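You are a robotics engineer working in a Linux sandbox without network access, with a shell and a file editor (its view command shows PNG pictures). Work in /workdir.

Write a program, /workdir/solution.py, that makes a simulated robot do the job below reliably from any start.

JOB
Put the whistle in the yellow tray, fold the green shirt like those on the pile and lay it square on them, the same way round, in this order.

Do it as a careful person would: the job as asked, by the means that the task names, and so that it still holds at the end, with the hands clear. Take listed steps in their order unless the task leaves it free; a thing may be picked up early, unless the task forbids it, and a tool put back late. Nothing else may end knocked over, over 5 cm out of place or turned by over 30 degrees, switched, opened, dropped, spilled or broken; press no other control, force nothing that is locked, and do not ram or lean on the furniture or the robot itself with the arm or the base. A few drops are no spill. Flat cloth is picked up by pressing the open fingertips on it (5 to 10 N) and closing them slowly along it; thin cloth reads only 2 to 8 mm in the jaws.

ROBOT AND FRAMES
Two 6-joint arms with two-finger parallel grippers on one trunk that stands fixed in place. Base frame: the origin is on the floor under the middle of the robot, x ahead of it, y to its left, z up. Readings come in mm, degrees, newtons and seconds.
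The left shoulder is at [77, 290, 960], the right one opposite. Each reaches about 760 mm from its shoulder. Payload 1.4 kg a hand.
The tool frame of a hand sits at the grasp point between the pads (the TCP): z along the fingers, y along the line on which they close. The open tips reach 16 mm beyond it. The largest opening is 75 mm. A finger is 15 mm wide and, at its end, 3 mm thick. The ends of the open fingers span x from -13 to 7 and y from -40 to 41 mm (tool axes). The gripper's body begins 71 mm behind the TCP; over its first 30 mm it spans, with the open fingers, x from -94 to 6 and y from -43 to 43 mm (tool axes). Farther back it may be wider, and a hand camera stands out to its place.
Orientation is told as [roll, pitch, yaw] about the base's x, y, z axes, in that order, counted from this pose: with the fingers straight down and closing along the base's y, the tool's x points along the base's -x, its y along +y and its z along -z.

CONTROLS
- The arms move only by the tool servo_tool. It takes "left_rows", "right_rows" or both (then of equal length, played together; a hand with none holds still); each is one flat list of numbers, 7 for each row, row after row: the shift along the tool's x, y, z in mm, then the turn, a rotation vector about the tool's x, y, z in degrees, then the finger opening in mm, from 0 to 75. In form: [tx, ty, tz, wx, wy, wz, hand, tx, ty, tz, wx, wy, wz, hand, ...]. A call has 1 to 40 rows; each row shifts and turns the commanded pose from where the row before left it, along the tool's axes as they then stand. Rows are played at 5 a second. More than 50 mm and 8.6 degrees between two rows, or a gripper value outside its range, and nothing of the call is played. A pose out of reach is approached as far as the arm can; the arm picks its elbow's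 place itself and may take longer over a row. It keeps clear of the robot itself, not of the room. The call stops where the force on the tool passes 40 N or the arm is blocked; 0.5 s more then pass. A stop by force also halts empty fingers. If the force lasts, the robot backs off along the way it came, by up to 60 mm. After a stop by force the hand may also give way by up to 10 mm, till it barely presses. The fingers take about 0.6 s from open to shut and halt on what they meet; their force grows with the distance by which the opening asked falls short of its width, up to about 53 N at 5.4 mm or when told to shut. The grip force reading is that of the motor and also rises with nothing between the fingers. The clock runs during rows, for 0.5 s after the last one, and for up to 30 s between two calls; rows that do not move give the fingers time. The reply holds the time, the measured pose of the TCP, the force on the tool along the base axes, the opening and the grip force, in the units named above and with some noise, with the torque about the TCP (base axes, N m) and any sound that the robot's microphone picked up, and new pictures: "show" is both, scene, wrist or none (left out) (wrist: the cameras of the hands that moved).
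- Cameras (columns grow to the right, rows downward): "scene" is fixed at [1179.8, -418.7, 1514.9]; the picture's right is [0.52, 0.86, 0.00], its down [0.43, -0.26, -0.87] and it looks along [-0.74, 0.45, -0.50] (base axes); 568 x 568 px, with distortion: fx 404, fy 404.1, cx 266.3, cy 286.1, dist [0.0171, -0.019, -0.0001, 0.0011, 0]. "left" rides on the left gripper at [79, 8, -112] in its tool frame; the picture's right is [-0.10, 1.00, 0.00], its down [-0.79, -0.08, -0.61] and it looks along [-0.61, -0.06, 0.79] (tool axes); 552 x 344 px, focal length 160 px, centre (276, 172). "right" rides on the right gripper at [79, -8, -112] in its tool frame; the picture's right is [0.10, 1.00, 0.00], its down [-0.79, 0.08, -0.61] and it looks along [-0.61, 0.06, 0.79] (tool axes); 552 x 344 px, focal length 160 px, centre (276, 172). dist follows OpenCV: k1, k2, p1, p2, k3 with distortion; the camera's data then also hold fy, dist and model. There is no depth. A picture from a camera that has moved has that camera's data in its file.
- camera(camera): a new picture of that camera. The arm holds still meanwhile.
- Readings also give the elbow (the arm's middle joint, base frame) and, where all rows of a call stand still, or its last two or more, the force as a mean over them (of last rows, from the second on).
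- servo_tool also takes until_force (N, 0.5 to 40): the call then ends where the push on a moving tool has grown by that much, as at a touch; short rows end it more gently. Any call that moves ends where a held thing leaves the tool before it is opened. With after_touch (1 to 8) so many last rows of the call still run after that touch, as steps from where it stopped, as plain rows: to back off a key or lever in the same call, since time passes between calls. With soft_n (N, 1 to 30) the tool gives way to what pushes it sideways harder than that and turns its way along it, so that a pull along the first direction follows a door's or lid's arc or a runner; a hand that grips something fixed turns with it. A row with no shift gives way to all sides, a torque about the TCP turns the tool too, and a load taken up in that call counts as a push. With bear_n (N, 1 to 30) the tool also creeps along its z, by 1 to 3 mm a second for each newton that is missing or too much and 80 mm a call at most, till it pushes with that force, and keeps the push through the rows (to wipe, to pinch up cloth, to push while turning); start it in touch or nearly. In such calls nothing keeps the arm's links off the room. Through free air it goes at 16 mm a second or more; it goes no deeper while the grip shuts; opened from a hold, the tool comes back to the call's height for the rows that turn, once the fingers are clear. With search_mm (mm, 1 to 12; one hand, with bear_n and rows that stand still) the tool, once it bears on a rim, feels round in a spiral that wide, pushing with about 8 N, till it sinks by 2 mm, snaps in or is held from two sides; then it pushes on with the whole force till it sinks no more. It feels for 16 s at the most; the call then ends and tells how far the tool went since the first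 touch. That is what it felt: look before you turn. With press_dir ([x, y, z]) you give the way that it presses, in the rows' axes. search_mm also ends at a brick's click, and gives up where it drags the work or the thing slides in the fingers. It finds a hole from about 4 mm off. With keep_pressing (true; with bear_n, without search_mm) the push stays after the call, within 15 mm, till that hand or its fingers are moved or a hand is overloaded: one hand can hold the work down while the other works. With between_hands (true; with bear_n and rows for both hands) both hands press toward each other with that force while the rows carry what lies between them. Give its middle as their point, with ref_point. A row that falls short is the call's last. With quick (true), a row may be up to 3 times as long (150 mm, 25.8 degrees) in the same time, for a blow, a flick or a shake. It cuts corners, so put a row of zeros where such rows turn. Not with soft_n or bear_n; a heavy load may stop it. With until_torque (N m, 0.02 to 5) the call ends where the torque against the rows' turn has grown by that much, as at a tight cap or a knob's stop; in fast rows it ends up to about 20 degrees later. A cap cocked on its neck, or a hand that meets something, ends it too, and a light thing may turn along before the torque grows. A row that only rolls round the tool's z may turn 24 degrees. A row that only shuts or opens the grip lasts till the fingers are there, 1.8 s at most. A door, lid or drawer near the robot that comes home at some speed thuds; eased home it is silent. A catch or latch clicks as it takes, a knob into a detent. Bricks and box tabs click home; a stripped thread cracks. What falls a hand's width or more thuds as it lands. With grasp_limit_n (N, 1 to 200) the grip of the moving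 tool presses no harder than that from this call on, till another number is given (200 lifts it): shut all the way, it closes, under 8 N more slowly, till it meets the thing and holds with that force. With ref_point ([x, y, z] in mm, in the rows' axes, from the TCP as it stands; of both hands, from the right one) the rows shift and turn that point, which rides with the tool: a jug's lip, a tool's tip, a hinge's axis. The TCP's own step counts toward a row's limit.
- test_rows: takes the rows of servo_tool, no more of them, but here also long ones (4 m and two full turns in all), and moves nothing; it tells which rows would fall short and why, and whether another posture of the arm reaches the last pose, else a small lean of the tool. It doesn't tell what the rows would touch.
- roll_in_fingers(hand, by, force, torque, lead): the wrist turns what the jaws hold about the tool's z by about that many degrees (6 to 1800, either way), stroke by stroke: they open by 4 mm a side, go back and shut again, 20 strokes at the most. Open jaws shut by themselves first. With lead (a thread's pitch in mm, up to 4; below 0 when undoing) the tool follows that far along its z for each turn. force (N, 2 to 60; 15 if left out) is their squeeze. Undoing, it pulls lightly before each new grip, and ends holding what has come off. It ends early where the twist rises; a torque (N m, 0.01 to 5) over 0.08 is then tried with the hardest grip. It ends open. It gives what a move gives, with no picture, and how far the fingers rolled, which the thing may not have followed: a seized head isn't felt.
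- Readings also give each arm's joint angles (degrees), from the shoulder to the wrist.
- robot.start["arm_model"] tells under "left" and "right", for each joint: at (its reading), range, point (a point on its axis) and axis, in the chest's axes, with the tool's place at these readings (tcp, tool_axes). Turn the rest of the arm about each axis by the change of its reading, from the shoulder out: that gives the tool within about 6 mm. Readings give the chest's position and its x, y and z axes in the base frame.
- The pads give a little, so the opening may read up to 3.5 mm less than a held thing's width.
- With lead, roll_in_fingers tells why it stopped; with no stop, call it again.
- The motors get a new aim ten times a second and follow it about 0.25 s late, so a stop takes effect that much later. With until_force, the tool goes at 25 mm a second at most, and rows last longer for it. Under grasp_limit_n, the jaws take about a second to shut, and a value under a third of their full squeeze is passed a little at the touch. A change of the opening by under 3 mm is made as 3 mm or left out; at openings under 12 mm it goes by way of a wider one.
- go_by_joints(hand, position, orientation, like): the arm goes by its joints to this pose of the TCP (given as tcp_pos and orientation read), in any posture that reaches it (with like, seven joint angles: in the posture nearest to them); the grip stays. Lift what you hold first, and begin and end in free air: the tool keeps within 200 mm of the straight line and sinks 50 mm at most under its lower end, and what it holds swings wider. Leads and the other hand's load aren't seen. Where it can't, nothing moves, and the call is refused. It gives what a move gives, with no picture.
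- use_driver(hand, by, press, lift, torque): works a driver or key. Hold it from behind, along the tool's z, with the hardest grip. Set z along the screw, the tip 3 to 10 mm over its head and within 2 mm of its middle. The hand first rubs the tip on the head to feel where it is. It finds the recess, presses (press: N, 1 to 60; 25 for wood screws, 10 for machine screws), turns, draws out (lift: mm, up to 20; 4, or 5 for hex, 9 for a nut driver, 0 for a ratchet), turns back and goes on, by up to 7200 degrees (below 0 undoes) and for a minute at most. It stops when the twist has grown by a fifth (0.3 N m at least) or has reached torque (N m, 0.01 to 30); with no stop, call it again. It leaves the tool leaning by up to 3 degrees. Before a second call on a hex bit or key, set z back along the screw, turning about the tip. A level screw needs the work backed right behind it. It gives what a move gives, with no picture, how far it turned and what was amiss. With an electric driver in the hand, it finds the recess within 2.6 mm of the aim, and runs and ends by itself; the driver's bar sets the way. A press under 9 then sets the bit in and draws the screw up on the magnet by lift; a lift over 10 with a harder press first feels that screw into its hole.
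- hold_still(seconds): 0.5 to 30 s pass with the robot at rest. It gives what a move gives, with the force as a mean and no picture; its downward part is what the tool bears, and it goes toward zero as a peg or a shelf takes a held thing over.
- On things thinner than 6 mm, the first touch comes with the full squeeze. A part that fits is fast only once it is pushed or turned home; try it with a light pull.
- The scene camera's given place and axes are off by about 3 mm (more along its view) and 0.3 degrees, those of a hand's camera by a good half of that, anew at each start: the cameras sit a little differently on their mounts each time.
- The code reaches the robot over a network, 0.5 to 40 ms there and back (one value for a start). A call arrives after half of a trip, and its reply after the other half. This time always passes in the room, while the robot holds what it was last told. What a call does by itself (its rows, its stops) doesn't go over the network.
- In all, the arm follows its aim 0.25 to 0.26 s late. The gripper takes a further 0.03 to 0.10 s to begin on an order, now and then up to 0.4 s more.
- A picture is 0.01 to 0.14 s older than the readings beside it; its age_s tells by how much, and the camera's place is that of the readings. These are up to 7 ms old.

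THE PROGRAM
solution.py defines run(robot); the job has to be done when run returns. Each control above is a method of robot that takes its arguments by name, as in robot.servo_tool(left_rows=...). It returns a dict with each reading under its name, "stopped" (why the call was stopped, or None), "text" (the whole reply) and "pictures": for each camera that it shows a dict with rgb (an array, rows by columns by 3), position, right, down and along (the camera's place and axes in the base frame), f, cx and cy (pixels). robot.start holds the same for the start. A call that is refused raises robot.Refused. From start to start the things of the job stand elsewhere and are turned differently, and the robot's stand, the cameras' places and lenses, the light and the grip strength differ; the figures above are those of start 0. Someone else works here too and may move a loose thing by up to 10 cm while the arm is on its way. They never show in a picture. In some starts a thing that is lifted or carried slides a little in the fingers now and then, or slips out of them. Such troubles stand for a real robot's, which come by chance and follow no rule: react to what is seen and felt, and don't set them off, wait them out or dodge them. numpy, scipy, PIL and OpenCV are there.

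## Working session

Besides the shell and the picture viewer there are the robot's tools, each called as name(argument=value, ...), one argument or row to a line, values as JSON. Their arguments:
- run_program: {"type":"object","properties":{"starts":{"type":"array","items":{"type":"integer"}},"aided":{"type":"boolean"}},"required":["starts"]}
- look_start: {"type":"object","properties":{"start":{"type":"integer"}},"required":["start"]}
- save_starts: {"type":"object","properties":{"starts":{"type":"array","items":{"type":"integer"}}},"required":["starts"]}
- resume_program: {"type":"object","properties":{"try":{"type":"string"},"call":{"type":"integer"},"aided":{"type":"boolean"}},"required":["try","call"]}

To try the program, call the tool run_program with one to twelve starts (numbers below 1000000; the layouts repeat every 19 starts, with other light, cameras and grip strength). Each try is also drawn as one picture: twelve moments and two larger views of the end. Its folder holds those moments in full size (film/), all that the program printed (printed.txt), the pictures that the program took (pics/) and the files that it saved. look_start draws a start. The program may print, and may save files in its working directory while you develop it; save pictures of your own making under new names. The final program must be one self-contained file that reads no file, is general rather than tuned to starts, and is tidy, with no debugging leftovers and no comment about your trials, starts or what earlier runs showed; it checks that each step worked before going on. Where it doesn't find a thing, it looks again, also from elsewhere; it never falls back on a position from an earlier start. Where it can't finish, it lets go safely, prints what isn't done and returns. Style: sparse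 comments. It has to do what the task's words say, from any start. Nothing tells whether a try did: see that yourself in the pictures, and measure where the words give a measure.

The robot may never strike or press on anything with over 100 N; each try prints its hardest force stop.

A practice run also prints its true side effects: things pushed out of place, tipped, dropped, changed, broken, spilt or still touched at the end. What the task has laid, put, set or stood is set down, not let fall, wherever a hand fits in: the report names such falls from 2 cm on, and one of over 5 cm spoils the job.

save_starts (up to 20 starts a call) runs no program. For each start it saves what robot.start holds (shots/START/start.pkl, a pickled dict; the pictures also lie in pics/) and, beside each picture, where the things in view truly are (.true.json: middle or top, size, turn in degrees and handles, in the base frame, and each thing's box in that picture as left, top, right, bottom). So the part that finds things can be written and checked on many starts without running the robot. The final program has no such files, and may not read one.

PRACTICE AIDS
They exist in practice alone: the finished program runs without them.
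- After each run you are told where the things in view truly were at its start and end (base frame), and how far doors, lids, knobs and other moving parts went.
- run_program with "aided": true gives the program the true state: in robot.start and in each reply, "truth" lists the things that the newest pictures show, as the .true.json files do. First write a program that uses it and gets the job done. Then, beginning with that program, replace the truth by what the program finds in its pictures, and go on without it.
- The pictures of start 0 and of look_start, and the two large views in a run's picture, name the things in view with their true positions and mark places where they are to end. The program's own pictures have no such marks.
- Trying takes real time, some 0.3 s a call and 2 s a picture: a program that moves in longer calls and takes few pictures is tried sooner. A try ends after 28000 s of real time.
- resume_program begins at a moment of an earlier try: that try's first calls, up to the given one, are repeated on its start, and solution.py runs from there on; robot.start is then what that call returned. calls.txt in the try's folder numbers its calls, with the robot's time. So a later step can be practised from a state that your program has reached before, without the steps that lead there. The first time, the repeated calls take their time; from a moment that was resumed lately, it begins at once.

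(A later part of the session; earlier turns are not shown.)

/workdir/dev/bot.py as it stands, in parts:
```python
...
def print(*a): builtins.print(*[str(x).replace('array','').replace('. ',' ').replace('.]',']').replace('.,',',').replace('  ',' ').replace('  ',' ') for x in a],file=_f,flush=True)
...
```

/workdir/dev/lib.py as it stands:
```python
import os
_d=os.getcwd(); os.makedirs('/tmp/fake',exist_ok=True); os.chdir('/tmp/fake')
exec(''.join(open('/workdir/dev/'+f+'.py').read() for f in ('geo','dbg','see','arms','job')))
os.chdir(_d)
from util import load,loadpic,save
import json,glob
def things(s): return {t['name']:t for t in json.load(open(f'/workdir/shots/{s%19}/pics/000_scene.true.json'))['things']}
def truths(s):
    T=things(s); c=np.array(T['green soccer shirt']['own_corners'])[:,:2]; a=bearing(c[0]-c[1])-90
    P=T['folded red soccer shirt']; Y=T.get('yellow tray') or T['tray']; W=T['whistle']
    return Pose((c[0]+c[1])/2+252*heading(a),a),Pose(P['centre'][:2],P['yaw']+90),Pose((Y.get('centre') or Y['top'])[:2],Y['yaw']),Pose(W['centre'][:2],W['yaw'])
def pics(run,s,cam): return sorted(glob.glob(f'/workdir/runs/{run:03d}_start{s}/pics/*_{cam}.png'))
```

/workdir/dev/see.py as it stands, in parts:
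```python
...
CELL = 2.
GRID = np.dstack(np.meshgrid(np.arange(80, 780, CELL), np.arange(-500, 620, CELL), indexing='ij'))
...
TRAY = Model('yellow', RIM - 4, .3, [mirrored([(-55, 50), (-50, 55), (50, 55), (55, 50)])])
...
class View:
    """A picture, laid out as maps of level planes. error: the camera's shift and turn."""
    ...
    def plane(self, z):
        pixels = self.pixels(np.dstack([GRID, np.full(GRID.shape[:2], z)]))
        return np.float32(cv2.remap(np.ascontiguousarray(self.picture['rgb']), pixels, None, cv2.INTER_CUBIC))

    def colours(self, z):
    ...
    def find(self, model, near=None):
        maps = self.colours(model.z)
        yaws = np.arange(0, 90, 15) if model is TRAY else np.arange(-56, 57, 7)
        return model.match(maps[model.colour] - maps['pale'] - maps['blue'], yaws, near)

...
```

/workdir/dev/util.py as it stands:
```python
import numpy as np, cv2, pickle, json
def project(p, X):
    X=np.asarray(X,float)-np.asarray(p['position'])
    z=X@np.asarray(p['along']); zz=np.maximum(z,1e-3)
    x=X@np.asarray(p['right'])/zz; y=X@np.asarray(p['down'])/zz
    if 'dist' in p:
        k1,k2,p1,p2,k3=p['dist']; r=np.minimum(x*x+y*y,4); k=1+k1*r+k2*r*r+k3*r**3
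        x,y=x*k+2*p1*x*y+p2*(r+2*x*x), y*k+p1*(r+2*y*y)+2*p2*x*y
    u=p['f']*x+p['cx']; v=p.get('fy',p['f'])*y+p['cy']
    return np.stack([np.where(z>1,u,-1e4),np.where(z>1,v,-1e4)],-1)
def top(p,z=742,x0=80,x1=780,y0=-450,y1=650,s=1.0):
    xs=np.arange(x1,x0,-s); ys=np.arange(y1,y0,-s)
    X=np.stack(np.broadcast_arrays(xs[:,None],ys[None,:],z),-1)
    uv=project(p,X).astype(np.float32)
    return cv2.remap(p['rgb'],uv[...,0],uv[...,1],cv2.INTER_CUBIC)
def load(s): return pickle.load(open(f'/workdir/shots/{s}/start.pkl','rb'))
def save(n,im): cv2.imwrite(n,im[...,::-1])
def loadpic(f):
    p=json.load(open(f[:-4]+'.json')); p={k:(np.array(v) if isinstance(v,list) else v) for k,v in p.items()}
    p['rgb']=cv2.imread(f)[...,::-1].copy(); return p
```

run_program(
  starts=[20,22,23,25,26,28,30,31,32,33,34,36],
  aided=true,
)

```text
start 20: the program crashed; ended at 94 s after 45 calls; force stops 0; side effects: none; picture: runs/013_start20/film.png
truly, at the start (base frame, mm): whistle middle [591.0, -101.0, 749.0], turned -58.0 degrees; tray top [515.0, -239.0, 744.0], turned -91.0 degrees; green soccer shirt middle [387.0, 200.0, 742.0], its own corners (two of the hem, then the upper outer ends) [[186.0, 356.0, 742.0], [178.0, 55.0, 742.0], [482.0, -33.0, 743.0], [494.0, 427.0, 743.0]], the middle of its top edge [567.0, 195.0, 742.0], 100% lying open; folded red soccer shirt middle [284.0, -223.0, 770.0], turned -83.0 degrees; folded blue soccer shirt middle [291.0, -226.0, 750.0], turned -86.0 degrees; yellow tray middle [515.0, -239.0, 753.0], turned -91.0 degrees
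truly, at the end (base frame, mm): whistle middle [519.0, -247.0, 753.0], turned -72.0 degrees; tray top [515.0, -239.0, 744.0], turned -91.0 degrees; green soccer shirt middle [383.0, 110.0, 747.0], its own corners (two of the hem, then the upper outer ends) [[391.0, 272.0, 743.0], [526.0, 25.0, 742.0], [473.0, -26.0, 741.0], [287.0, 265.0, 741.0]], the middle of its top edge [473.0, 161.0, 743.0], 53% lying open; folded red soccer shirt middle [284.0, -223.0, 770.0], turned -83.0 degrees; folded blue soccer shirt middle [291.0, -226.0, 750.0], turned -86.0 degrees; yellow tray middle [515.0, -239.0, 753.0], turned -91.0 degrees
truly, parts that move: bar unit top drawer slides from 0 (shut) to 420 (open) mm: 0 at the start, 0 to 0 on the way, 0 at the end; bar unit second drawer slides from 0 (shut) to 420 (open) mm: 0 at the start, 0 to 0 on the way, 0 at the end
Traceback (most recent call last):
  File "solution.py", line 870, in run
    job.put_shirt()
    ~~~~~~~~~~~~~^^
  File "solution.py", line 844, in put_shirt
    self.lay_on_pile(*self.find_half())
                      ~~~~~~~~~~~~~~^^
  File "solution.py", line 771, in find_half
    near, far, _, _ = view.edges(TABLE + 12, half, (-80, -40, 0, 40, 80), ())
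    ^^^^^^^^^^^^^^^
ValueError: not enough values to unpack (expected 4, got 2)

start 22: the program crashed; ended at 92 s after 43 calls; force stops 0; side effects: none; picture: runs/013_start22/film.png
truly, at the start (base frame, mm): whistle middle [494.0, -65.0, 749.0], turned 34.0 degrees; tray top [623.0, -126.0, 744.0], turned -118.0 degrees; green soccer shirt middle [423.0, 250.0, 742.0], its own corners (two of the hem, then the upper outer ends) [[187.0, 345.0, 742.0], [262.0, 53.0, 742.0], [578.0, 52.0, 743.0], [463.0, 498.0, 743.0]], the middle of its top edge [597.0, 295.0, 742.0], 100% lying open; folded red soccer shirt middle [292.0, -154.0, 770.0], turned -91.0 degrees; folded blue soccer shirt middle [298.0, -161.0, 750.0], turned -93.0 degrees
truly, at the end (base frame, mm): whistle middle [615.0, -135.0, 753.0], turned 29.0 degrees; tray top [626.0, -131.0, 744.0], turned -118.0 degrees; green soccer shirt middle [388.0, 124.0, 747.0], its own corners (two of the hem, then the upper outer ends) [[381.0, 297.0, 742.0], [534.0, 44.0, 742.0], [474.0, -27.0, 741.0], [304.0, 285.0, 741.0]], the middle of its top edge [482.0, 168.0, 742.0], 54% lying open; folded red soccer shirt middle [292.0, -154.0, 770.0], turned -91.0 degrees; folded blue soccer shirt middle [298.0, -161.0, 750.0], turned -93.0 degrees; yellow tray middle [626.0, -131.0, 753.0], turned -118.0 degrees
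truly, parts that move: bar unit top drawer slides from 0 (shut) to 420 (open) mm: 0 at the start, 0 to 0 on the way, 0 at the end; bar unit second drawer slides from 0 (shut) to 420 (open) mm: 0 at the start, 0 to 0 on the way, 0 at the end
Traceback (most recent call last):
  File "solution.py", line 870, in run
    job.put_shirt()
    ~~~~~~~~~~~~~^^
  File "solution.py", line 844, in put_shirt
    self.lay_on_pile(*self.find_half())
                      ~~~~~~~~~~~~~~^^
  File "solution.py", line 771, in find_half
    near, far, _, _ = view.edges(TABLE + 12, half, (-80, -40, 0, 40, 80), ())
    ^^^^^^^^^^^^^^^
ValueError: not enough values to unpack (expected 4, got 2)

start 23: the program crashed; ended at 150 s after 78 calls; force stops 0; side effects: none; picture: runs/013_start23/film.png
truly, at the start (base frame, mm): whistle middle [529.0, -203.0, 749.0], turned 38.0 degrees; tray top [568.0, -321.0, 744.0], turned -84.0 degrees; green soccer shirt middle [422.0, 163.0, 742.0], its own corners (two of the hem, then the upper outer ends) [[199.0, 285.0, 742.0], [239.0, -14.0, 742.0], [552.0, -52.0, 743.0], [491.0, 404.0, 743.0]], the middle of its top edge [600.0, 186.0, 742.0], 100% lying open; folded red soccer shirt middle [354.0, -232.0, 770.0], turned -86.0 degrees; folded blue soccer shirt middle [361.0, -237.0, 750.0], turned -88.0 degrees; yellow tray middle [568.0, -321.0, 753.0], turned -84.0 degrees
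truly, at the end (base frame, mm): whistle middle [585.0, -322.0, 753.0], turned 50.0 degrees; tray top [568.0, -321.0, 744.0], turned -84.0 degrees; green soccer shirt middle [374.0, 126.0, 748.0], its own corners (two of the hem, then the upper outer ends) [[325.0, 246.0, 742.0], [510.0, 36.0, 741.0], [487.0, -21.0, 741.0], [301.0, 268.0, 741.0]], the middle of its top edge [465.0, 188.0, 742.0], 54% lying open; folded red soccer shirt middle [354.0, -232.0, 770.0], turned -86.0 degrees; folded blue soccer shirt middle [361.0, -237.0, 750.0], turned -88.0 degrees; yellow tray middle [568.0, -321.0, 753.0], turned -84.0 degrees
truly, parts that move: bar unit top drawer slides from 0 (shut) to 420 (open) mm: 0 at the start, 0 to 0 on the way, 0 at the end; bar unit second drawer slides from 0 (shut) to 420 (open) mm: 0 at the start, 0 to 0 on the way, 0 at the end
Traceback (most recent call last):
  File "solution.py", line 870, in run
    job.put_shirt()
    ~~~~~~~~~~~~~^^
  File "solution.py", line 844, in put_shirt
    self.lay_on_pile(*self.find_half())
                      ~~~~~~~~~~~~~~^^
  File "solution.py", line 771, in find_half
    near, far, _, _ = view.edges(TABLE + 12, half, (-80, -40, 0, 40, 80), ())
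    ^^^^^^^^^^^^^^^
ValueError: not enough values to unpack (expected 4, got 2)

start 25: the program crashed; ended at 100 s after 45 calls; force stops 0; side effects: none; picture: runs/013_start25/film.png
truly, at the start (base frame, mm): whistle middle [392.0, -68.0, 749.0], turned -157.0 degrees; tray top [584.0, -145.0, 744.0], turned -117.0 degrees; green soccer shirt middle [396.0, 194.0, 742.0], its own corners (two of the hem, then the upper outer ends) [[182.0, 332.0, 742.0], [200.0, 32.0, 742.0], [510.0, -29.0, 743.0], [483.0, 430.0, 743.0]], the middle of its top edge [576.0, 205.0, 742.0], 100% lying open; folded red soccer shirt middle [284.0, -210.0, 770.0], turned -86.0 degrees; folded blue soccer shirt middle [292.0, -216.0, 750.0], turned -89.0 degrees; yellow tray middle [584.0, -145.0, 753.0], turned -117.0 degrees
truly, at the end (base frame, mm): whistle middle [594.0, -148.0, 753.0], turned -161.0 degrees; tray top [584.0, -145.0, 744.0], turned -117.0 degrees; green soccer shirt middle [388.0, 115.0, 747.0], its own corners (two of the hem, then the upper outer ends) [[387.0, 273.0, 752.0], [531.0, 26.0, 742.0], [468.0, -33.0, 741.0], [313.0, 253.0, 741.0]], the middle of its top edge [478.0, 166.0, 744.0], 55% lying open; folded red soccer shirt middle [284.0, -210.0, 770.0], turned -86.0 degrees; folded blue soccer shirt middle [292.0, -216.0, 750.0], turned -89.0 degrees; yellow tray middle [584.0, -145.0, 753.0], turned -117.0 degrees
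truly, parts that move: bar unit top drawer slides from 0 (shut) to 420 (open) mm: 0 at the start, 0 to 0 on the way, 0 at the end; bar unit second drawer slides from 0 (shut) to 420 (open) mm: 0 at the start, 0 to 0 on the way, 0 at the end
Traceback (most recent call last):
  File "solution.py", line 870, in run
    job.put_shirt()
    ~~~~~~~~~~~~~^^
  File "solution.py", line 844, in put_shirt
    self.lay_on_pile(*self.find_half())
                      ~~~~~~~~~~~~~~^^
  File "solution.py", line 771, in find_half
    near, far, _, _ = view.edges(TABLE + 12, half, (-80, -40, 0, 40, 80), ())
    ^^^^^^^^^^^^^^^
ValueError: not enough values to unpack (expected 4, got 2)

start 26: the program crashed; ended at 89 s after 45 calls; force stops 0; side effects: none; picture: runs/013_start26/film.png
truly, at the start (base frame, mm): whistle middle [488.0, -174.0, 749.0], turned -104.0 degrees; tray top [604.0, -303.0, 744.0], turned -79.0 degrees; green soccer shirt middle [434.0, 131.0, 742.0], its own corners (two of the hem, then the upper outer ends) [[221.0, 271.0, 742.0], [237.0, -30.0, 742.0], [547.0, -93.0, 743.0], [523.0, 366.0, 743.0]], the middle of its top edge [614.0, 141.0, 742.0], 100% lying open; folded red soccer shirt middle [311.0, -252.0, 770.0], turned -86.0 degrees; folded blue soccer shirt middle [318.0, -257.0, 750.0], turned -88.0 degrees; yellow tray middle [604.0, -303.0, 753.0], turned -79.0 degrees
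truly, at the end (base frame, mm): whistle middle [610.0, -303.0, 753.0], turned -67.0 degrees; tray top [608.0, -297.0, 744.0], turned -79.0 degrees; green soccer shirt middle [385.0, 106.0, 747.0], its own corners (two of the hem, then the upper outer ends) [[380.0, 277.0, 742.0], [507.0, 36.0, 742.0], [452.0, -50.0, 741.0], [308.0, 243.0, 741.0]], the middle of its top edge [469.0, 142.0, 746.0], 55% lying open; folded red soccer shirt middle [311.0, -252.0, 770.0], turned -86.0 degrees; folded blue soccer shirt middle [318.0, -257.0, 750.0], turned -88.0 degrees; yellow tray middle [608.0, -297.0, 753.0], turned -79.0 degrees
truly, parts that move: bar unit top drawer slides from 0 (shut) to 420 (open) mm: 0 at the start, 0 to 0 on the way, 0 at the end; bar unit second drawer slides from 0 (shut) to 420 (open) mm: 0 at the start, 0 to 0 on the way, 0 at the end
Traceback (most recent call last):
  File "solution.py", line 870, in run
    job.put_shirt()
    ~~~~~~~~~~~~~^^
  File "solution.py", line 844, in put_shirt
    self.lay_on_pile(*self.find_half())
                      ~~~~~~~~~~~~~~^^
  File "solution.py", line 771, in find_half
    near, far, _, _ = view.edges(TABLE + 12, half, (-80, -40, 0, 40, 80), ())
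    ^^^^^^^^^^^^^^^
ValueError: not enough values to unpack (expected 4, got 2)

start 28: the program ran to its end; ended at 118 s after 62 calls; force stops 0; side effects: none; picture: runs/013_start28/film.png
truly, at the start (base frame, mm): whistle middle [534.0, 32.0, 749.0], turned 8.0 degrees; tray top [529.0, -114.0, 744.0], turned -104.0 degrees; green soccer shirt middle [384.0, 276.0, 742.0], its own corners (two of the hem, then the upper outer ends) [[167.0, 409.0, 742.0], [192.0, 109.0, 742.0], [504.0, 56.0, 743.0], [465.0, 514.0, 743.0]], the middle of its top edge [563.0, 292.0, 742.0], 100% lying open; folded red soccer shirt middle [291.0, -79.0, 770.0], turned -73.0 degrees; folded blue soccer shirt middle [299.0, -79.0, 750.0], turned -75.0 degrees; yellow tray middle [529.0, -114.0, 753.0], turned -104.0 degrees
truly, at the end (base frame, mm): whistle middle [531.0, -127.0, 753.0], turned 11.0 degrees; tray top [532.0, -118.0, 744.0], turned -104.0 degrees; green soccer shirt middle [383.0, 274.0, 742.0], its own corners (two of the hem, then the upper outer ends) [[169.0, 408.0, 742.0], [191.0, 109.0, 742.0], [495.0, 52.0, 741.0], [466.0, 511.0, 743.0]], the middle of its top edge [561.0, 286.0, 742.0], 100% lying open; folded red soccer shirt middle [291.0, -79.0, 770.0], turned -73.0 degrees; folded blue soccer shirt middle [299.0, -79.0, 750.0], turned -75.0 degrees; bar drawing middle [310.0, 830.0, 876.0], its own corners [[188.0, 957.0, 876.0], [217.0, 680.0, 877.0], [432.0, 703.0, 876.0], [403.0, 980.0, 876.0]], 100% lying open; yellow tray middle [532.0, -118.0, 753.0], turned -104.0 degrees; bar unit top drawer middle [332.0, 830.0, 793.0], slid to 0.0 (shut 0.0, open 420.0)
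truly, parts that move: bar unit top drawer slides from 0 (shut) to 420 (open) mm: 0 at the start, 0 to 0 on the way, 0 at the end
Not done: fold the green shirt and lay it square on the pile (the fingers did not get hold of the shirt)

start 30: the program crashed; ended at 116 s after 53 calls; force stops 0; side effects: none; picture: runs/013_start30/film.png
truly, at the start (base frame, mm): whistle middle [589.0, 6.0, 749.0], turned -17.0 degrees; tray top [538.0, -165.0, 744.0], turned -78.0 degrees; green soccer shirt middle [399.0, 286.0, 742.0], its own corners (two of the hem, then the upper outer ends) [[186.0, 426.0, 742.0], [202.0, 125.0, 742.0], [512.0, 62.0, 743.0], [488.0, 521.0, 743.0]], the middle of its top edge [579.0, 296.0, 742.0], 100% lying open; folded red soccer shirt middle [297.0, -85.0, 770.0], turned -94.0 degrees; folded blue soccer shirt middle [302.0, -92.0, 750.0], turned -96.0 degrees; yellow tray middle [538.0, -165.0, 753.0], turned -78.0 degrees
truly, at the end (base frame, mm): whistle middle [533.0, -163.0, 753.0], turned 5.0 degrees; tray top [538.0, -165.0, 744.0], turned -78.0 degrees; green soccer shirt middle [381.0, 196.0, 747.0], its own corners (two of the hem, then the upper outer ends) [[368.0, 367.0, 742.0], [529.0, 120.0, 742.0], [475.0, 55.0, 741.0], [295.0, 373.0, 742.0]], the middle of its top edge [472.0, 252.0, 742.0], 55% lying open; folded red soccer shirt middle [297.0, -85.0, 770.0], turned -94.0 degrees; folded blue soccer shirt middle [302.0, -92.0, 750.0], turned -96.0 degrees; yellow tray middle [538.0, -165.0, 753.0], turned -78.0 degrees
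truly, parts that move: bar unit top drawer slides from 0 (shut) to 420 (open) mm: 0 at the start, 0 to 0 on the way, 0 at the end; bar unit second drawer slides from 0 (shut) to 420 (open) mm: 0 at the start, 0 to 0 on the way, 0 at the end
Traceback (most recent call last):
  File "solution.py", line 870, in run
    job.put_shirt()
    ~~~~~~~~~~~~~^^
  File "solution.py", line 844, in put_shirt
    self.lay_on_pile(*self.find_half())
                      ~~~~~~~~~~~~~~^^
  File "solution.py", line 771, in find_half
    near, far, _, _ = view.edges(TABLE + 12, half, (-80, -40, 0, 40, 80), ())
    ^^^^^^^^^^^^^^^
ValueError: not enough values to unpack (expected 4, got 2)

start 31: the program crashed; ended at 95 s after 43 calls; force stops 0; side effects: none; picture: runs/013_start31/film.png
truly, at the start (base frame, mm): whistle middle [492.0, -128.0, 749.0], turned -102.0 degrees; tray top [663.0, -154.0, 744.0], turned -75.0 degrees; green soccer shirt middle [445.0, 230.0, 742.0], its own corners (two of the hem, then the upper outer ends) [[231.0, 368.0, 742.0], [249.0, 68.0, 742.0], [559.0, 7.0, 743.0], [532.0, 466.0, 743.0]], the middle of its top edge [625.0, 241.0, 742.0], 100% lying open; folded red soccer shirt middle [319.0, -176.0, 770.0], turned -93.0 degrees; folded blue soccer shirt middle [324.0, -182.0, 750.0], turned -96.0 degrees
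truly, at the end (base frame, mm): whistle middle [663.0, -160.0, 753.0], turned -170.0 degrees; tray top [670.0, -159.0, 744.0], turned -75.0 degrees; green soccer shirt middle [383.0, 98.0, 747.0], its own corners (two of the hem, then the upper outer ends) [[380.0, 270.0, 742.0], [535.0, 26.0, 743.0], [459.0, -39.0, 741.0], [306.0, 241.0, 741.0]], the middle of its top edge [470.0, 137.0, 750.0], 53% lying open; folded red soccer shirt middle [319.0, -176.0, 770.0], turned -93.0 degrees; folded blue soccer shirt middle [324.0, -182.0, 750.0], turned -96.0 degrees
truly, parts that move: bar unit top drawer slides from 0 (shut) to 420 (open) mm: 0 at the start, 0 to 0 on the way, 0 at the end; bar unit second drawer slides from 0 (shut) to 420 (open) mm: 0 at the start, 0 to 0 on the way, 0 at the end
Traceback (most recent call last):
  File "solution.py", line 870, in run
    job.put_shirt()
    ~~~~~~~~~~~~~^^
  File "solution.py", line 844, in put_shirt
    self.lay_on_pile(*self.find_half())
                      ~~~~~~~~~~~~~~^^
  File "solution.py", line 771, in find_half
    near, far, _, _ = view.edges(TABLE + 12, half, (-80, -40, 0, 40, 80), ())
    ^^^^^^^^^^^^^^^
ValueError: not enough values to unpack (expected 4, got 2)

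start 32: the program crashed; ended at 95 s after 43 calls; force stops 0; side effects: none; picture: runs/013_start32/film.png
truly, at the start (base frame, mm): whistle middle [524.0, -142.0, 749.0], turned 125.0 degrees; tray top [640.0, -194.0, 744.0], turned -90.0 degrees; green soccer shirt middle [472.0, 251.0, 742.0], its own corners (two of the hem, then the upper outer ends) [[247.0, 369.0, 742.0], [291.0, 72.0, 742.0], [606.0, 38.0, 743.0], [538.0, 493.0, 743.0]], the middle of its top edge [650.0, 277.0, 742.0], 100% lying open; folded red soccer shirt middle [335.0, -110.0, 770.0], turned -92.0 degrees; folded blue soccer shirt middle [340.0, -117.0, 750.0], turned -94.0 degrees
truly, at the end (base frame, mm): whistle middle [639.0, -188.0, 753.0], turned 162.0 degrees; tray top [640.0, -194.0, 744.0], turned -90.0 degrees; green soccer shirt middle [382.0, 167.0, 747.0], its own corners (two of the hem, then the upper outer ends) [[374.0, 334.0, 742.0], [525.0, 80.0, 742.0], [469.0, 23.0, 741.0], [300.0, 312.0, 741.0]], the middle of its top edge [474.0, 224.0, 742.0], 54% lying open; folded red soccer shirt middle [335.0, -110.0, 770.0], turned -92.0 degrees; folded blue soccer shirt middle [340.0, -117.0, 750.0], turned -94.0 degrees
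truly, parts that move: bar unit top drawer slides from 0 (shut) to 420 (open) mm: 0 at the start, 0 to 0 on the way, 0 at the end; bar unit second drawer slides from 0 (shut) to 420 (open) mm: 0 at the start, 0 to 0 on the way, 0 at the end
Traceback (most recent call last):
  File "solution.py", line 870, in run
    job.put_shirt()
    ~~~~~~~~~~~~~^^
  File "solution.py", line 844, in put_shirt
    self.lay_on_pile(*self.find_half())
                      ~~~~~~~~~~~~~~^^
  File "solution.py", line 771, in find_half
    near, far, _, _ = view.edges(TABLE + 12, half, (-80, -40, 0, 40, 80), ())
    ^^^^^^^^^^^^^^^
ValueError: not enough values to unpack (expected 4, got 2)

start 33: the program crashed; ended at 91 s after 43 calls; force stops 0; side effects: none; picture: runs/013_start33/film.png
truly, at the start (base frame, mm): whistle middle [552.0, -174.0, 749.0], turned -25.0 degrees; tray top [540.0, -295.0, 744.0], turned -78.0 degrees; green soccer shirt middle [434.0, 140.0, 742.0], its own corners (two of the hem, then the upper outer ends) [[220.0, 278.0, 742.0], [238.0, -22.0, 742.0], [548.0, -83.0, 743.0], [521.0, 376.0, 743.0]], the middle of its top edge [614.0, 151.0, 742.0], 100% lying open; folded red soccer shirt middle [315.0, -189.0, 770.0], turned -89.0 degrees; folded blue soccer shirt middle [322.0, -196.0, 750.0], turned -92.0 degrees; yellow tray middle [540.0, -295.0, 753.0], turned -78.0 degrees
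truly, at the end (base frame, mm): whistle middle [572.0, -298.0, 762.0], turned -24.0 degrees; tray top [541.0, -295.0, 744.0], turned -77.0 degrees; green soccer shirt middle [387.0, 100.0, 747.0], its own corners (two of the hem, then the upper outer ends) [[380.0, 277.0, 742.0], [524.0, 31.0, 742.0], [472.0, -50.0, 741.0], [301.0, 255.0, 741.0]], the middle of its top edge [479.0, 146.0, 743.0], 54% lying open; folded red soccer shirt middle [315.0, -189.0, 770.0], turned -89.0 degrees; folded blue soccer shirt middle [322.0, -196.0, 750.0], turned -92.0 degrees; yellow tray middle [541.0, -295.0, 753.0], turned -77.0 degrees
truly, parts that move: bar unit top drawer slides from 0 (shut) to 420 (open) mm: 0 at the start, 0 to 0 on the way, 0 at the end; bar unit second drawer slides from 0 (shut) to 420 (open) mm: 0 at the start, 0 to 0 on the way, 0 at the end
Traceback (most recent call last):
  File "solution.py", line 870, in run
    job.put_shirt()
    ~~~~~~~~~~~~~^^
  File "solution.py", line 844, in put_shirt
    self.lay_on_pile(*self.find_half())
                      ~~~~~~~~~~~~~~^^
  File "solution.py", line 771, in find_half
    near, far, _, _ = view.edges(TABLE + 12, half, (-80, -40, 0, 40, 80), ())
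    ^^^^^^^^^^^^^^^
ValueError: not enough values to unpack (expected 4, got 2)

start 34: the program crashed; ended at 95 s after 45 calls; force stops 0; side effects: none; picture: runs/013_start34/film.png
truly, at the start (base frame, mm): whistle middle [508.0, -174.0, 749.0], turned 76.0 degrees; tray top [629.0, -235.0, 744.0], turned -67.0 degrees; green soccer shirt middle [403.0, 101.0, 742.0], its own corners (two of the hem, then the upper outer ends) [[196.0, 249.0, 742.0], [200.0, -52.0, 743.0], [507.0, -128.0, 743.0], [500.0, 333.0, 743.0]], the middle of its top edge [583.0, 104.0, 742.0], 100% lying open; folded red soccer shirt middle [273.0, -266.0, 770.0], turned -96.0 degrees; folded blue soccer shirt middle [278.0, -273.0, 750.0], turned -98.0 degrees; yellow tray middle [629.0, -235.0, 753.0], turned -67.0 degrees
truly, at the end (base frame, mm): whistle middle [653.0, -239.0, 753.0], turned 29.0 degrees; tray top [629.0, -235.0, 744.0], turned -67.0 degrees; green soccer shirt middle [379.0, 111.0, 747.0], its own corners (two of the hem, then the upper outer ends) [[376.0, 276.0, 742.0], [510.0, 32.0, 747.0], [458.0, -28.0, 741.0], [278.0, 262.0, 741.0]], the middle of its top edge [468.0, 163.0, 745.0], 52% lying open; folded red soccer shirt middle [273.0, -266.0, 770.0], turned -96.0 degrees; folded blue soccer shirt middle [278.0, -273.0, 750.0], turned -98.0 degrees; yellow tray middle [629.0, -235.0, 753.0], turned -67.0 degrees
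truly, parts that move: bar unit top drawer slides from 0 (shut) to 420 (open) mm: 0 at the start, 0 to 0 on the way, 0 at the end; bar unit second drawer slides from 0 (shut) to 420 (open) mm: 0 at the start, 0 to 0 on the way, 0 at the end
Traceback (most recent call last):
  File "solution.py", line 870, in run
    job.put_shirt()
    ~~~~~~~~~~~~~^^
  File "solution.py", line 844, in put_shirt
    self.lay_on_pile(*self.find_half())
                      ~~~~~~~~~~~~~~^^
  File "solution.py", line 771, in find_half
    near, far, _, _ = view.edges(TABLE + 12, half, (-80, -40, 0, 40, 80), ())
    ^^^^^^^^^^^^^^^
ValueError: not enough values to unpack (expected 4, got 2)

start 36: the program crashed; ended at 97 s after 43 calls; force stops 0; side effects: none; picture: runs/013_start36/film.png
truly, at the start (base frame, mm): whistle middle [543.0, -62.0, 749.0], turned -63.0 degrees; tray top [563.0, -209.0, 744.0], turned -81.0 degrees; green soccer shirt middle [394.0, 225.0, 742.0], its own corners (two of the hem, then the upper outer ends) [[183.0, 368.0, 742.0], [195.0, 67.0, 742.0], [503.0, -1.0, 743.0], [486.0, 459.0, 743.0]], the middle of its top edge [574.0, 232.0, 742.0], 100% lying open; folded red soccer shirt middle [301.0, -177.0, 770.0], turned -91.0 degrees; folded blue soccer shirt middle [307.0, -183.0, 750.0], turned -93.0 degrees; yellow tray middle [563.0, -209.0, 753.0], turned -81.0 degrees
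truly, at the end (base frame, mm): whistle middle [558.0, -213.0, 753.0], turned -48.0 degrees; tray top [563.0, -209.0, 744.0], turned -81.0 degrees; green soccer shirt middle [379.0, 103.0, 748.0], its own corners (two of the hem, then the upper outer ends) [[359.0, 283.0, 742.0], [519.0, 47.0, 742.0], [463.0, -47.0, 741.0], [352.0, 263.0, 746.0]], the middle of its top edge [464.0, 149.0, 745.0], 51% lying open; folded red soccer shirt middle [301.0, -177.0, 770.0], turned -91.0 degrees; folded blue soccer shirt middle [307.0, -183.0, 750.0], turned -93.0 degrees; yellow tray middle [563.0, -209.0, 753.0], turned -81.0 degrees
truly, parts that move: bar unit top drawer slides from 0 (shut) to 420 (open) mm: 0 at the start, 0 to 0 on the way, 0 at the end; bar unit second drawer slides from 0 (shut) to 420 (open) mm: 0 at the start, 0 to 0 on the way, 0 at the end
Traceback (most recent call last):
  File "solution.py", line 870, in run
    job.put_shirt()
    ~~~~~~~~~~~~~^^
  File "solution.py", line 844, in put_shirt
    self.lay_on_pile(*self.find_half())
                      ~~~~~~~~~~~~~~^^
  File "solution.py", line 771, in find_half
    near, far, _, _ = view.edges(TABLE + 12, half, (-80, -40, 0, 40, 80), ())
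    ^^^^^^^^^^^^^^^
ValueError: not enough values to unpack (expected 4, got 2)
```

```bash
cd /workdir; for s in 20 22 23 25 26 28 30 31 32 33 34 36; do echo "== $s"; grep -v "^t[0-9]* map (\|calib" runs/013_start$s/log.txt | cut -c1-130; done
```

```text
== 20
t12 map-truth [-8 -4] [-6 -2]
t16 whistle (582 -97 -36d f0.75) tray (510 -244 -1d f0.72)
t16 grasp 39.4 right [-20 -28 -36] [-26 -22 -50] False
t20 seen (587 -94 -41d f0.89)
t25 grasped [585 -94 746] 21.8
t28 again yellow (510 -244 -1d f0.72) (520 -244 -2d f0.65)
t28 MOVED
t29 again yellow (520 -244 -2d f0.65) (520 -244 -2d f0.64)
t31 placed [516 -237 753] 21.8
t39 whistle (511 -242 -50d f0.95) tray (510 -244 -1d f0.71)
t58 pinch right [-2 -0 1] [-1 0 88] w 4.8
t58 again green (426 194 -2d f0.77) (416 188 -7d f0.52)
t75 pinch left [1 -3 -2] [-1 -0 89] w 4.1
t86 release 3.9 2.7
== 22
t11 map-truth [-10 5] [-7 8]
t14 whistle (480 -61 40d f0.75) tray (614 -120 64d f0.77)
t14 grasp 16.6 right [18 -21 40] [14 -24 30] False
t18 seen (494 -51 43d f0.84)
t23 grasped [486 -59 749] 21.8
t26 again yellow (614 -120 64d f0.77) (620 -122 63d f0.69)
t28 placed [606 -125 753] 21.8
t36 whistle (595 -131 36d f0.96) tray (618 -124 64d f0.78)
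t52 pinch right [0 13 2] [29 10 -69] w 3.4
t52 again green (458 268 14d f0.70) (452 266 11d f0.44)
t70 pinch left [-4 2 -4] [-1 1 -75] w 3.6
t80 release 3.6 3.1
== 23
t12 map-truth [-12 -21] [-3 -10]
t16 whistle (516 -224 44d f0.60) tray (568 -334 8d f0.75)
t16 grasp 8.3 right [8 -9 44] [6 -10 30] False
t19 seen (512 -222 52d f0.85)
t24 grasped [513 -223 745] 0.0
t24 placed [513 -223 745] 0.0
t32 whistle (524 -215 47d f0.59) tray (568 -334 8d f0.75)
t32 grasp 9.1 right [9 -8 47] [6 -10 30] False
t36 seen (520 -215 56d f0.85)
t41 grasped [520 -215 743] 0.0
t41 placed [520 -215 743] 0.0
t49 whistle (544 -176 60d f0.59) tray (568 -334 8d f0.75)
t49 grasp 12.4 right [10 -6 60] [8 -9 40] False
t53 seen None
t57 whistle (544 -176 60d f0.58) tray (568 -334 8d f0.75)
t57 grasp 12.6 right [10 -6 60] [8 -9 40] False
t60 seen (545 -179 75d f0.83)
t64 TEXT stopped in row 1 (right hand): the held thing left the tool; the commanded pose is now the measured one
t64 grasped [545 -179 746] 7.6
t66 placed [544 -179 790] 0.0
t74 whistle (558 -132 70d f0.58) tray (568 -334 8d f0.75)
t74 grasp 19.3 right [17 -6 70] [14 -12 50] False
t78 seen (559 -141 85d f0.75)
t83 grasped [558 -138 744] 4.8
t86 again yellow (568 -334 8d f0.75) (570 -334 8d f0.66)
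t88 placed [565 -342 750] 4.8
t95 whistle (574 -343 -133d f0.79) tray (568 -334 8d f0.75)
t114 pinch right [-2 5 -7] [5 2 -74] w 4.4
t114 again green (458 148 8d f0.64) (454 146 7d f0.54)
t132 pinch left [-2 2 -5] [0 1 -82] w 3.6
t143 release 3.6 2.4
== 25
t14 map-truth [-8 -3] [-5 -2]
t18 whistle (392 -71 -156d f0.68) tray (578 -148 64d f0.66)
t18 grasp 6.8 right [7 -16 24] [6 -17 20] False
t21 seen (400 -61 -145d f0.83)
t26 grasped [391 -64 747] 21.4
t29 again yellow (578 -148 64d f0.66) (590 -152 64d f0.64)
t29 MOVED
t30 again yellow (590 -152 64d f0.64) (590 -152 64d f0.64)
t32 placed [594 -147 751] 21.4
t41 whistle (591 -152 -158d f0.91) tray (590 -152 64d f0.66)
t61 pinch right [-1 -3 0] [2 -0 93] w 4.0
t61 again green (436 194 4d f0.74) (426 188 -1d f0.51)
t79 pinch left [6 2 -2] [1 -2 -87] w 2.6
t90 release 2.3 4.0
== 26
t13 map-truth [-5 -2] [-3 -6]
t17 whistle (498 -178 -70d f0.61) tray (604 -310 10d f0.70)
t17 grasp 31.1 right [-19 -7 -70] [-10 -17 -30] False
t21 seen (495 -158 -87d f0.88)
t25 grasped [500 -167 746] 21.6
t28 again yellow (604 -310 10d f0.70) (624 -308 10d f0.69)
t28 MOVED
t29 again yellow (624 -308 10d f0.69) (624 -308 10d f0.64)
t31 placed [618 -301 751] 21.6
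t39 whistle (613 -306 -37d f0.90) tray (608 -304 10d f0.70)
t52 pinch right [4 5 1] [7 1 -76] w 1.7
t52 again green (476 132 4d f0.70) (470 128 2d f0.55)
t71 pinch left [5 2 -0] [1 -1 -87] w 4.3
t82 release 4.2 1.7
== 28
t12 map-truth [-3 11] [-6 14]
t16 whistle (524 42 27d f0.56) tray (532 -102 77d f0.80)
t16 grasp 14.8 right [12 -23 27] [13 -23 30] False
t21 seen (553 78 27d f0.69)
t26 grasped [527 61 757] 21.8
t29 again yellow (532 -102 77d f0.80) (532 -102 77d f0.64)
t30 placed [522 -108 761] 21.8
t38 whistle (519 -120 34d f0.59) tray (534 -106 77d f0.81)
t52 pinch right [9 6 15] [23 -3 88] w 0.0
t61 pinch right [8 6 15] [23 -3 89] w 0.0
t71 pinch right [12 2 15] [23 -3 89] w 0.0
t82 pinch right [15 3 15] [23 -4 89] w 0.0
t82 NOT DONE the fingers did not get hold of the shirt
t92 TRUTH corners [340 513] [26 501] [-41 209] [233 66] neck [365 270] top 753.0
t102 pat 778.5
t102 TRUTH corners [340 513] [26 501] [-41 209] [233 66] neck [365 270] top 753.0
t110 pat 782.4
t110 TRUTH corners [340 513] [26 501] [-41 209] [233 66] neck [365 270] top 753.0
t118 cpu 10.9
== 30
t12 map-truth [-15 3] [-9 5]
t16 whistle (563 13 -3d f0.75) tray (526 -160 10d f0.81)
t16 grasp 32.9 right [-2 -34 -3] [17 -29 30] False
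t20 seen (594 22 179d f0.86)
t26 grasped [571 23 749] 0.0
t26 placed [571 23 749] 0.0
t35 whistle (584 35 44d f0.78) tray (526 -160 10d f0.81)
t35 grasp 30.2 right [26 -27 44] [19 -33 30] False
t39 seen (613 52 46d f0.76)
t44 grasped [587 41 752] 22.0
t47 again yellow (526 -160 10d f0.81) (528 -160 10d f0.72)
t49 placed [520 -164 760] 22.0
t58 whistle (508 -158 17d f0.85) tray (526 -160 10d f0.80)
t78 pinch right [-3 2 6] [23 -0 88] w 4.2
t78 again green (432 292 3d f0.73) (420 290 -1d f0.49)
t96 pinch left [2 4 -2] [1 -0 -88] w 4.2
t107 release 4.2 3.8
== 31
t11 map-truth [-8 3] [-1 0]
t15 whistle (491 -116 -78d f0.81) tray (662 -154 16d f0.83)
t15 grasp 61.1 right [39 8 102] [26 -31 40] False
t20 seen (497 -110 -82d f0.81)
t25 grasped [499 -111 746] 21.8
t29 again yellow (662 -154 16d f0.83) (662 -154 16d f0.68)
t30 placed [670 -149 754] 21.8
t40 whistle (667 -153 -158d f0.96) tray (668 -158 16d f0.84)
t59 pinch right [4 10 3] [16 4 -70] w 3.9
t59 again green (484 236 4d f0.77) (480 234 1d f0.49)
t77 pinch left [2 2 -3] [1 -1 -86] w 4.3
t87 release 3.9 3.9
== 32
t11 map-truth [-6 5] [3 -4]
t15 whistle (526 -149 139d f0.84) tray (634 -192 0d f0.71)
t15 grasp 29.6 right [-18 -21 -41] [-0 -28 0] False
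t19 seen (521 -150 141d f0.85)
t23 grasped [522 -150 745] 20.5
t26 again yellow (634 -192 0d f0.71) (638 -198 1d f0.61)
t27 placed [641 -190 749] 20.5
t35 whistle (638 -186 169d f0.94) tray (634 -192 0d f0.71)
t54 pinch right [2 10 -1] [38 -2 88] w 3.5
t54 again green (512 262 9d f0.76) (504 268 5d f0.46)
t71 pinch left [0 2 -4] [0 0 -81] w 4.6
t81 release 4.3 3.2
== 33
t12 map-truth [-3 2] [-2 0]
t15 whistle (546 -169 -12d f0.67) tray (566 -294 10d f0.63)
t15 grasp 4.6 right [-3 -12 -12] [-2 -12 -10] False
t19 seen (541 -170 -11d f0.86)
t24 grasped [543 -171 745] 22.0
t27 again yellow (566 -294 10d f0.63) (568 -294 10d f0.58)
t29 placed [559 -295 756] 22.0
t36 whistle (548 -292 -11d f0.63) tray (568 -294 10d f0.62)
t54 pinch right [1 7 1] [8 2 -75] w 4.0
t54 again green (476 146 4d f0.66) (466 144 -1d f0.45)
t73 pinch left [-1 4 -4] [1 0 -87] w 3.7
t84 release 3.7 4.0
== 34
t12 map-truth [-2 -4] [-3 -2]
t16 whistle (508 -186 89d f0.65) tray (632 -244 22d f0.69)
t16 grasp 41.3 right [30 -0 89] [19 -23 40] False
t21 seen (507 -185 92d f0.76)
t25 grasped [507 -185 745] 21.9
t28 again yellow (632 -244 22d f0.69) (650 -238 22d f0.69)
t28 MOVED
t30 again yellow (650 -238 22d f0.69) (650 -238 22d f0.67)
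t31 placed [643 -243 750] 21.9
t40 whistle (653 -247 -156d f0.97) tray (648 -238 22d f0.68)
t59 pinch right [-1 -3 -0] [-1 -0 91] w 3.7
t59 again green (448 100 1d f0.68) (438 92 -4d f0.52)
t76 pinch left [4 1 -0] [-1 -1 -89] w 3.7
t87 release 3.7 3.5
== 36
t11 map-truth [-12 6] [-6 3]
t14 whistle (530 -46 -49d f0.80) tray (556 -202 10d f0.77)
t14 grasp 45.5 right [-12 -21 -29] [-8 -23 -20] False
t18 seen (547 -41 -43d f0.86)
t23 grasped [543 -30 750] 21.5
t26 again yellow (556 -202 10d f0.77) (558 -210 10d f0.71)
t28 placed [550 -196 757] 21.5
t35 whistle (542 -195 -37d f0.92) tray (558 -208 10d f0.78)
t55 pinch right [5 -0 4] [10 -1 92] w 4.3
t55 again green (430 234 3d f0.76) (424 232 1d f0.52)
t72 pinch left [-5 2 -1] [1 1 -87] w 4.3
t83 release 4.3 4.1
```

```bash
cd /workdir/dev; grep -h calib ../runs/013_start*/log.txt; python - <<'E'
exec(open('lib.py').read())
rows=[]
for s in (26,33,34,25):
    sh,p,t,w=truths(s); ims=[]
    for f in pics(13,s,'scene')[3:5]:
        v=View(loadpic(f)); m=v.colours(TRAY.z); i,j=((t.at-GRID[0,0])/CELL).astype(int); sl=np.s_[i-50:i+50,j-50:j+50]
        ims+= [np.uint8(v.plane(TRAY.z)[sl]), np.uint8(255*np.dstack([m['yellow'],m['pale'],m['blue']])[sl])]
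        print(s,f[-13:],v.white,v.find(TRAY),t)
    rows.append(np.hstack(ims))
save('t.png',cv2.resize(np.vstack(rows),None,fx=2.2,fy=2.2,interpolation=cv2.INTER_NEAREST))
E
```

```text
t12 calib [1 -0 2 0 0 3] [11 5 4 0 0 3] [-2 -5]
t11 calib [7 2 8 -1 -1 -2] [43 -5 5 -2 6 5] [-17 6]
t12 calib [9 2 4 -0 -2 1] [23 47 9 -1 -2 2] [-19 -24]
t14 calib [4 6 6 4 3 -2] [15 8 11 -2 2 3] [-3 -8]
t13 calib [-9 15 0 1 4 1] [8 -4 6 -1 5 2] [12 -6]
t12 calib [-10 -14 -4 4 2 1] [-3 -20 1 -6 5 1] [15 19]
t12 calib [28 3 5 -0 2 -0] [38 -5 6 -4 1 2] [-30 6]
t11 calib [-6 -12 7 1 1 2] [1 -17 7 -0 2 -1] [6 12]
t11 calib [-2 -3 1 1 -2 0] [14 -5 0 2 -1 1] [-8 -0]
t12 calib [8 -0 -0 2 -1 -3] [14 -2 6 -1 -1 1] [-13 1]
t12 calib [-6 14 6 -2 2 2] [-15 6 13 0 0 -1] [14 -10]
t11 calib [-2 -20 4 -2 -0 3] [22 -18 11 -4 5 1] [-3 24]
26 011_scene.png [203. 209. 208.] (592 -304 10d f0.71) (604 -303 -79d f1.00)
26 020_scene.png [200. 207. 206.] (614 -300 9d f0.69) (604 -303 -79d f1.00)
33 010_scene.png [207. 205. 190.] (578 -294 10d f0.62) (540 -295 -78d f1.00)
33 019_scene.png [204. 202. 187.] (580 -294 10d f0.57) (540 -295 -78d f1.00)
34 010_scene.png [190. 190. 187.] (618 -234 22d f0.69) (629 -235 -67d f1.00)
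34 019_scene.png [186. 187. 184.] (636 -228 22d f0.69) (629 -235 -67d f1.00)
25 011_scene.png [209. 206. 196.] (582 -140 64d f0.67) (584 -145 -117d f1.00)
25 020_scene.png [202. 200. 190.] (594 -144 64d f0.64) (584 -145 -117d f1.00)
```

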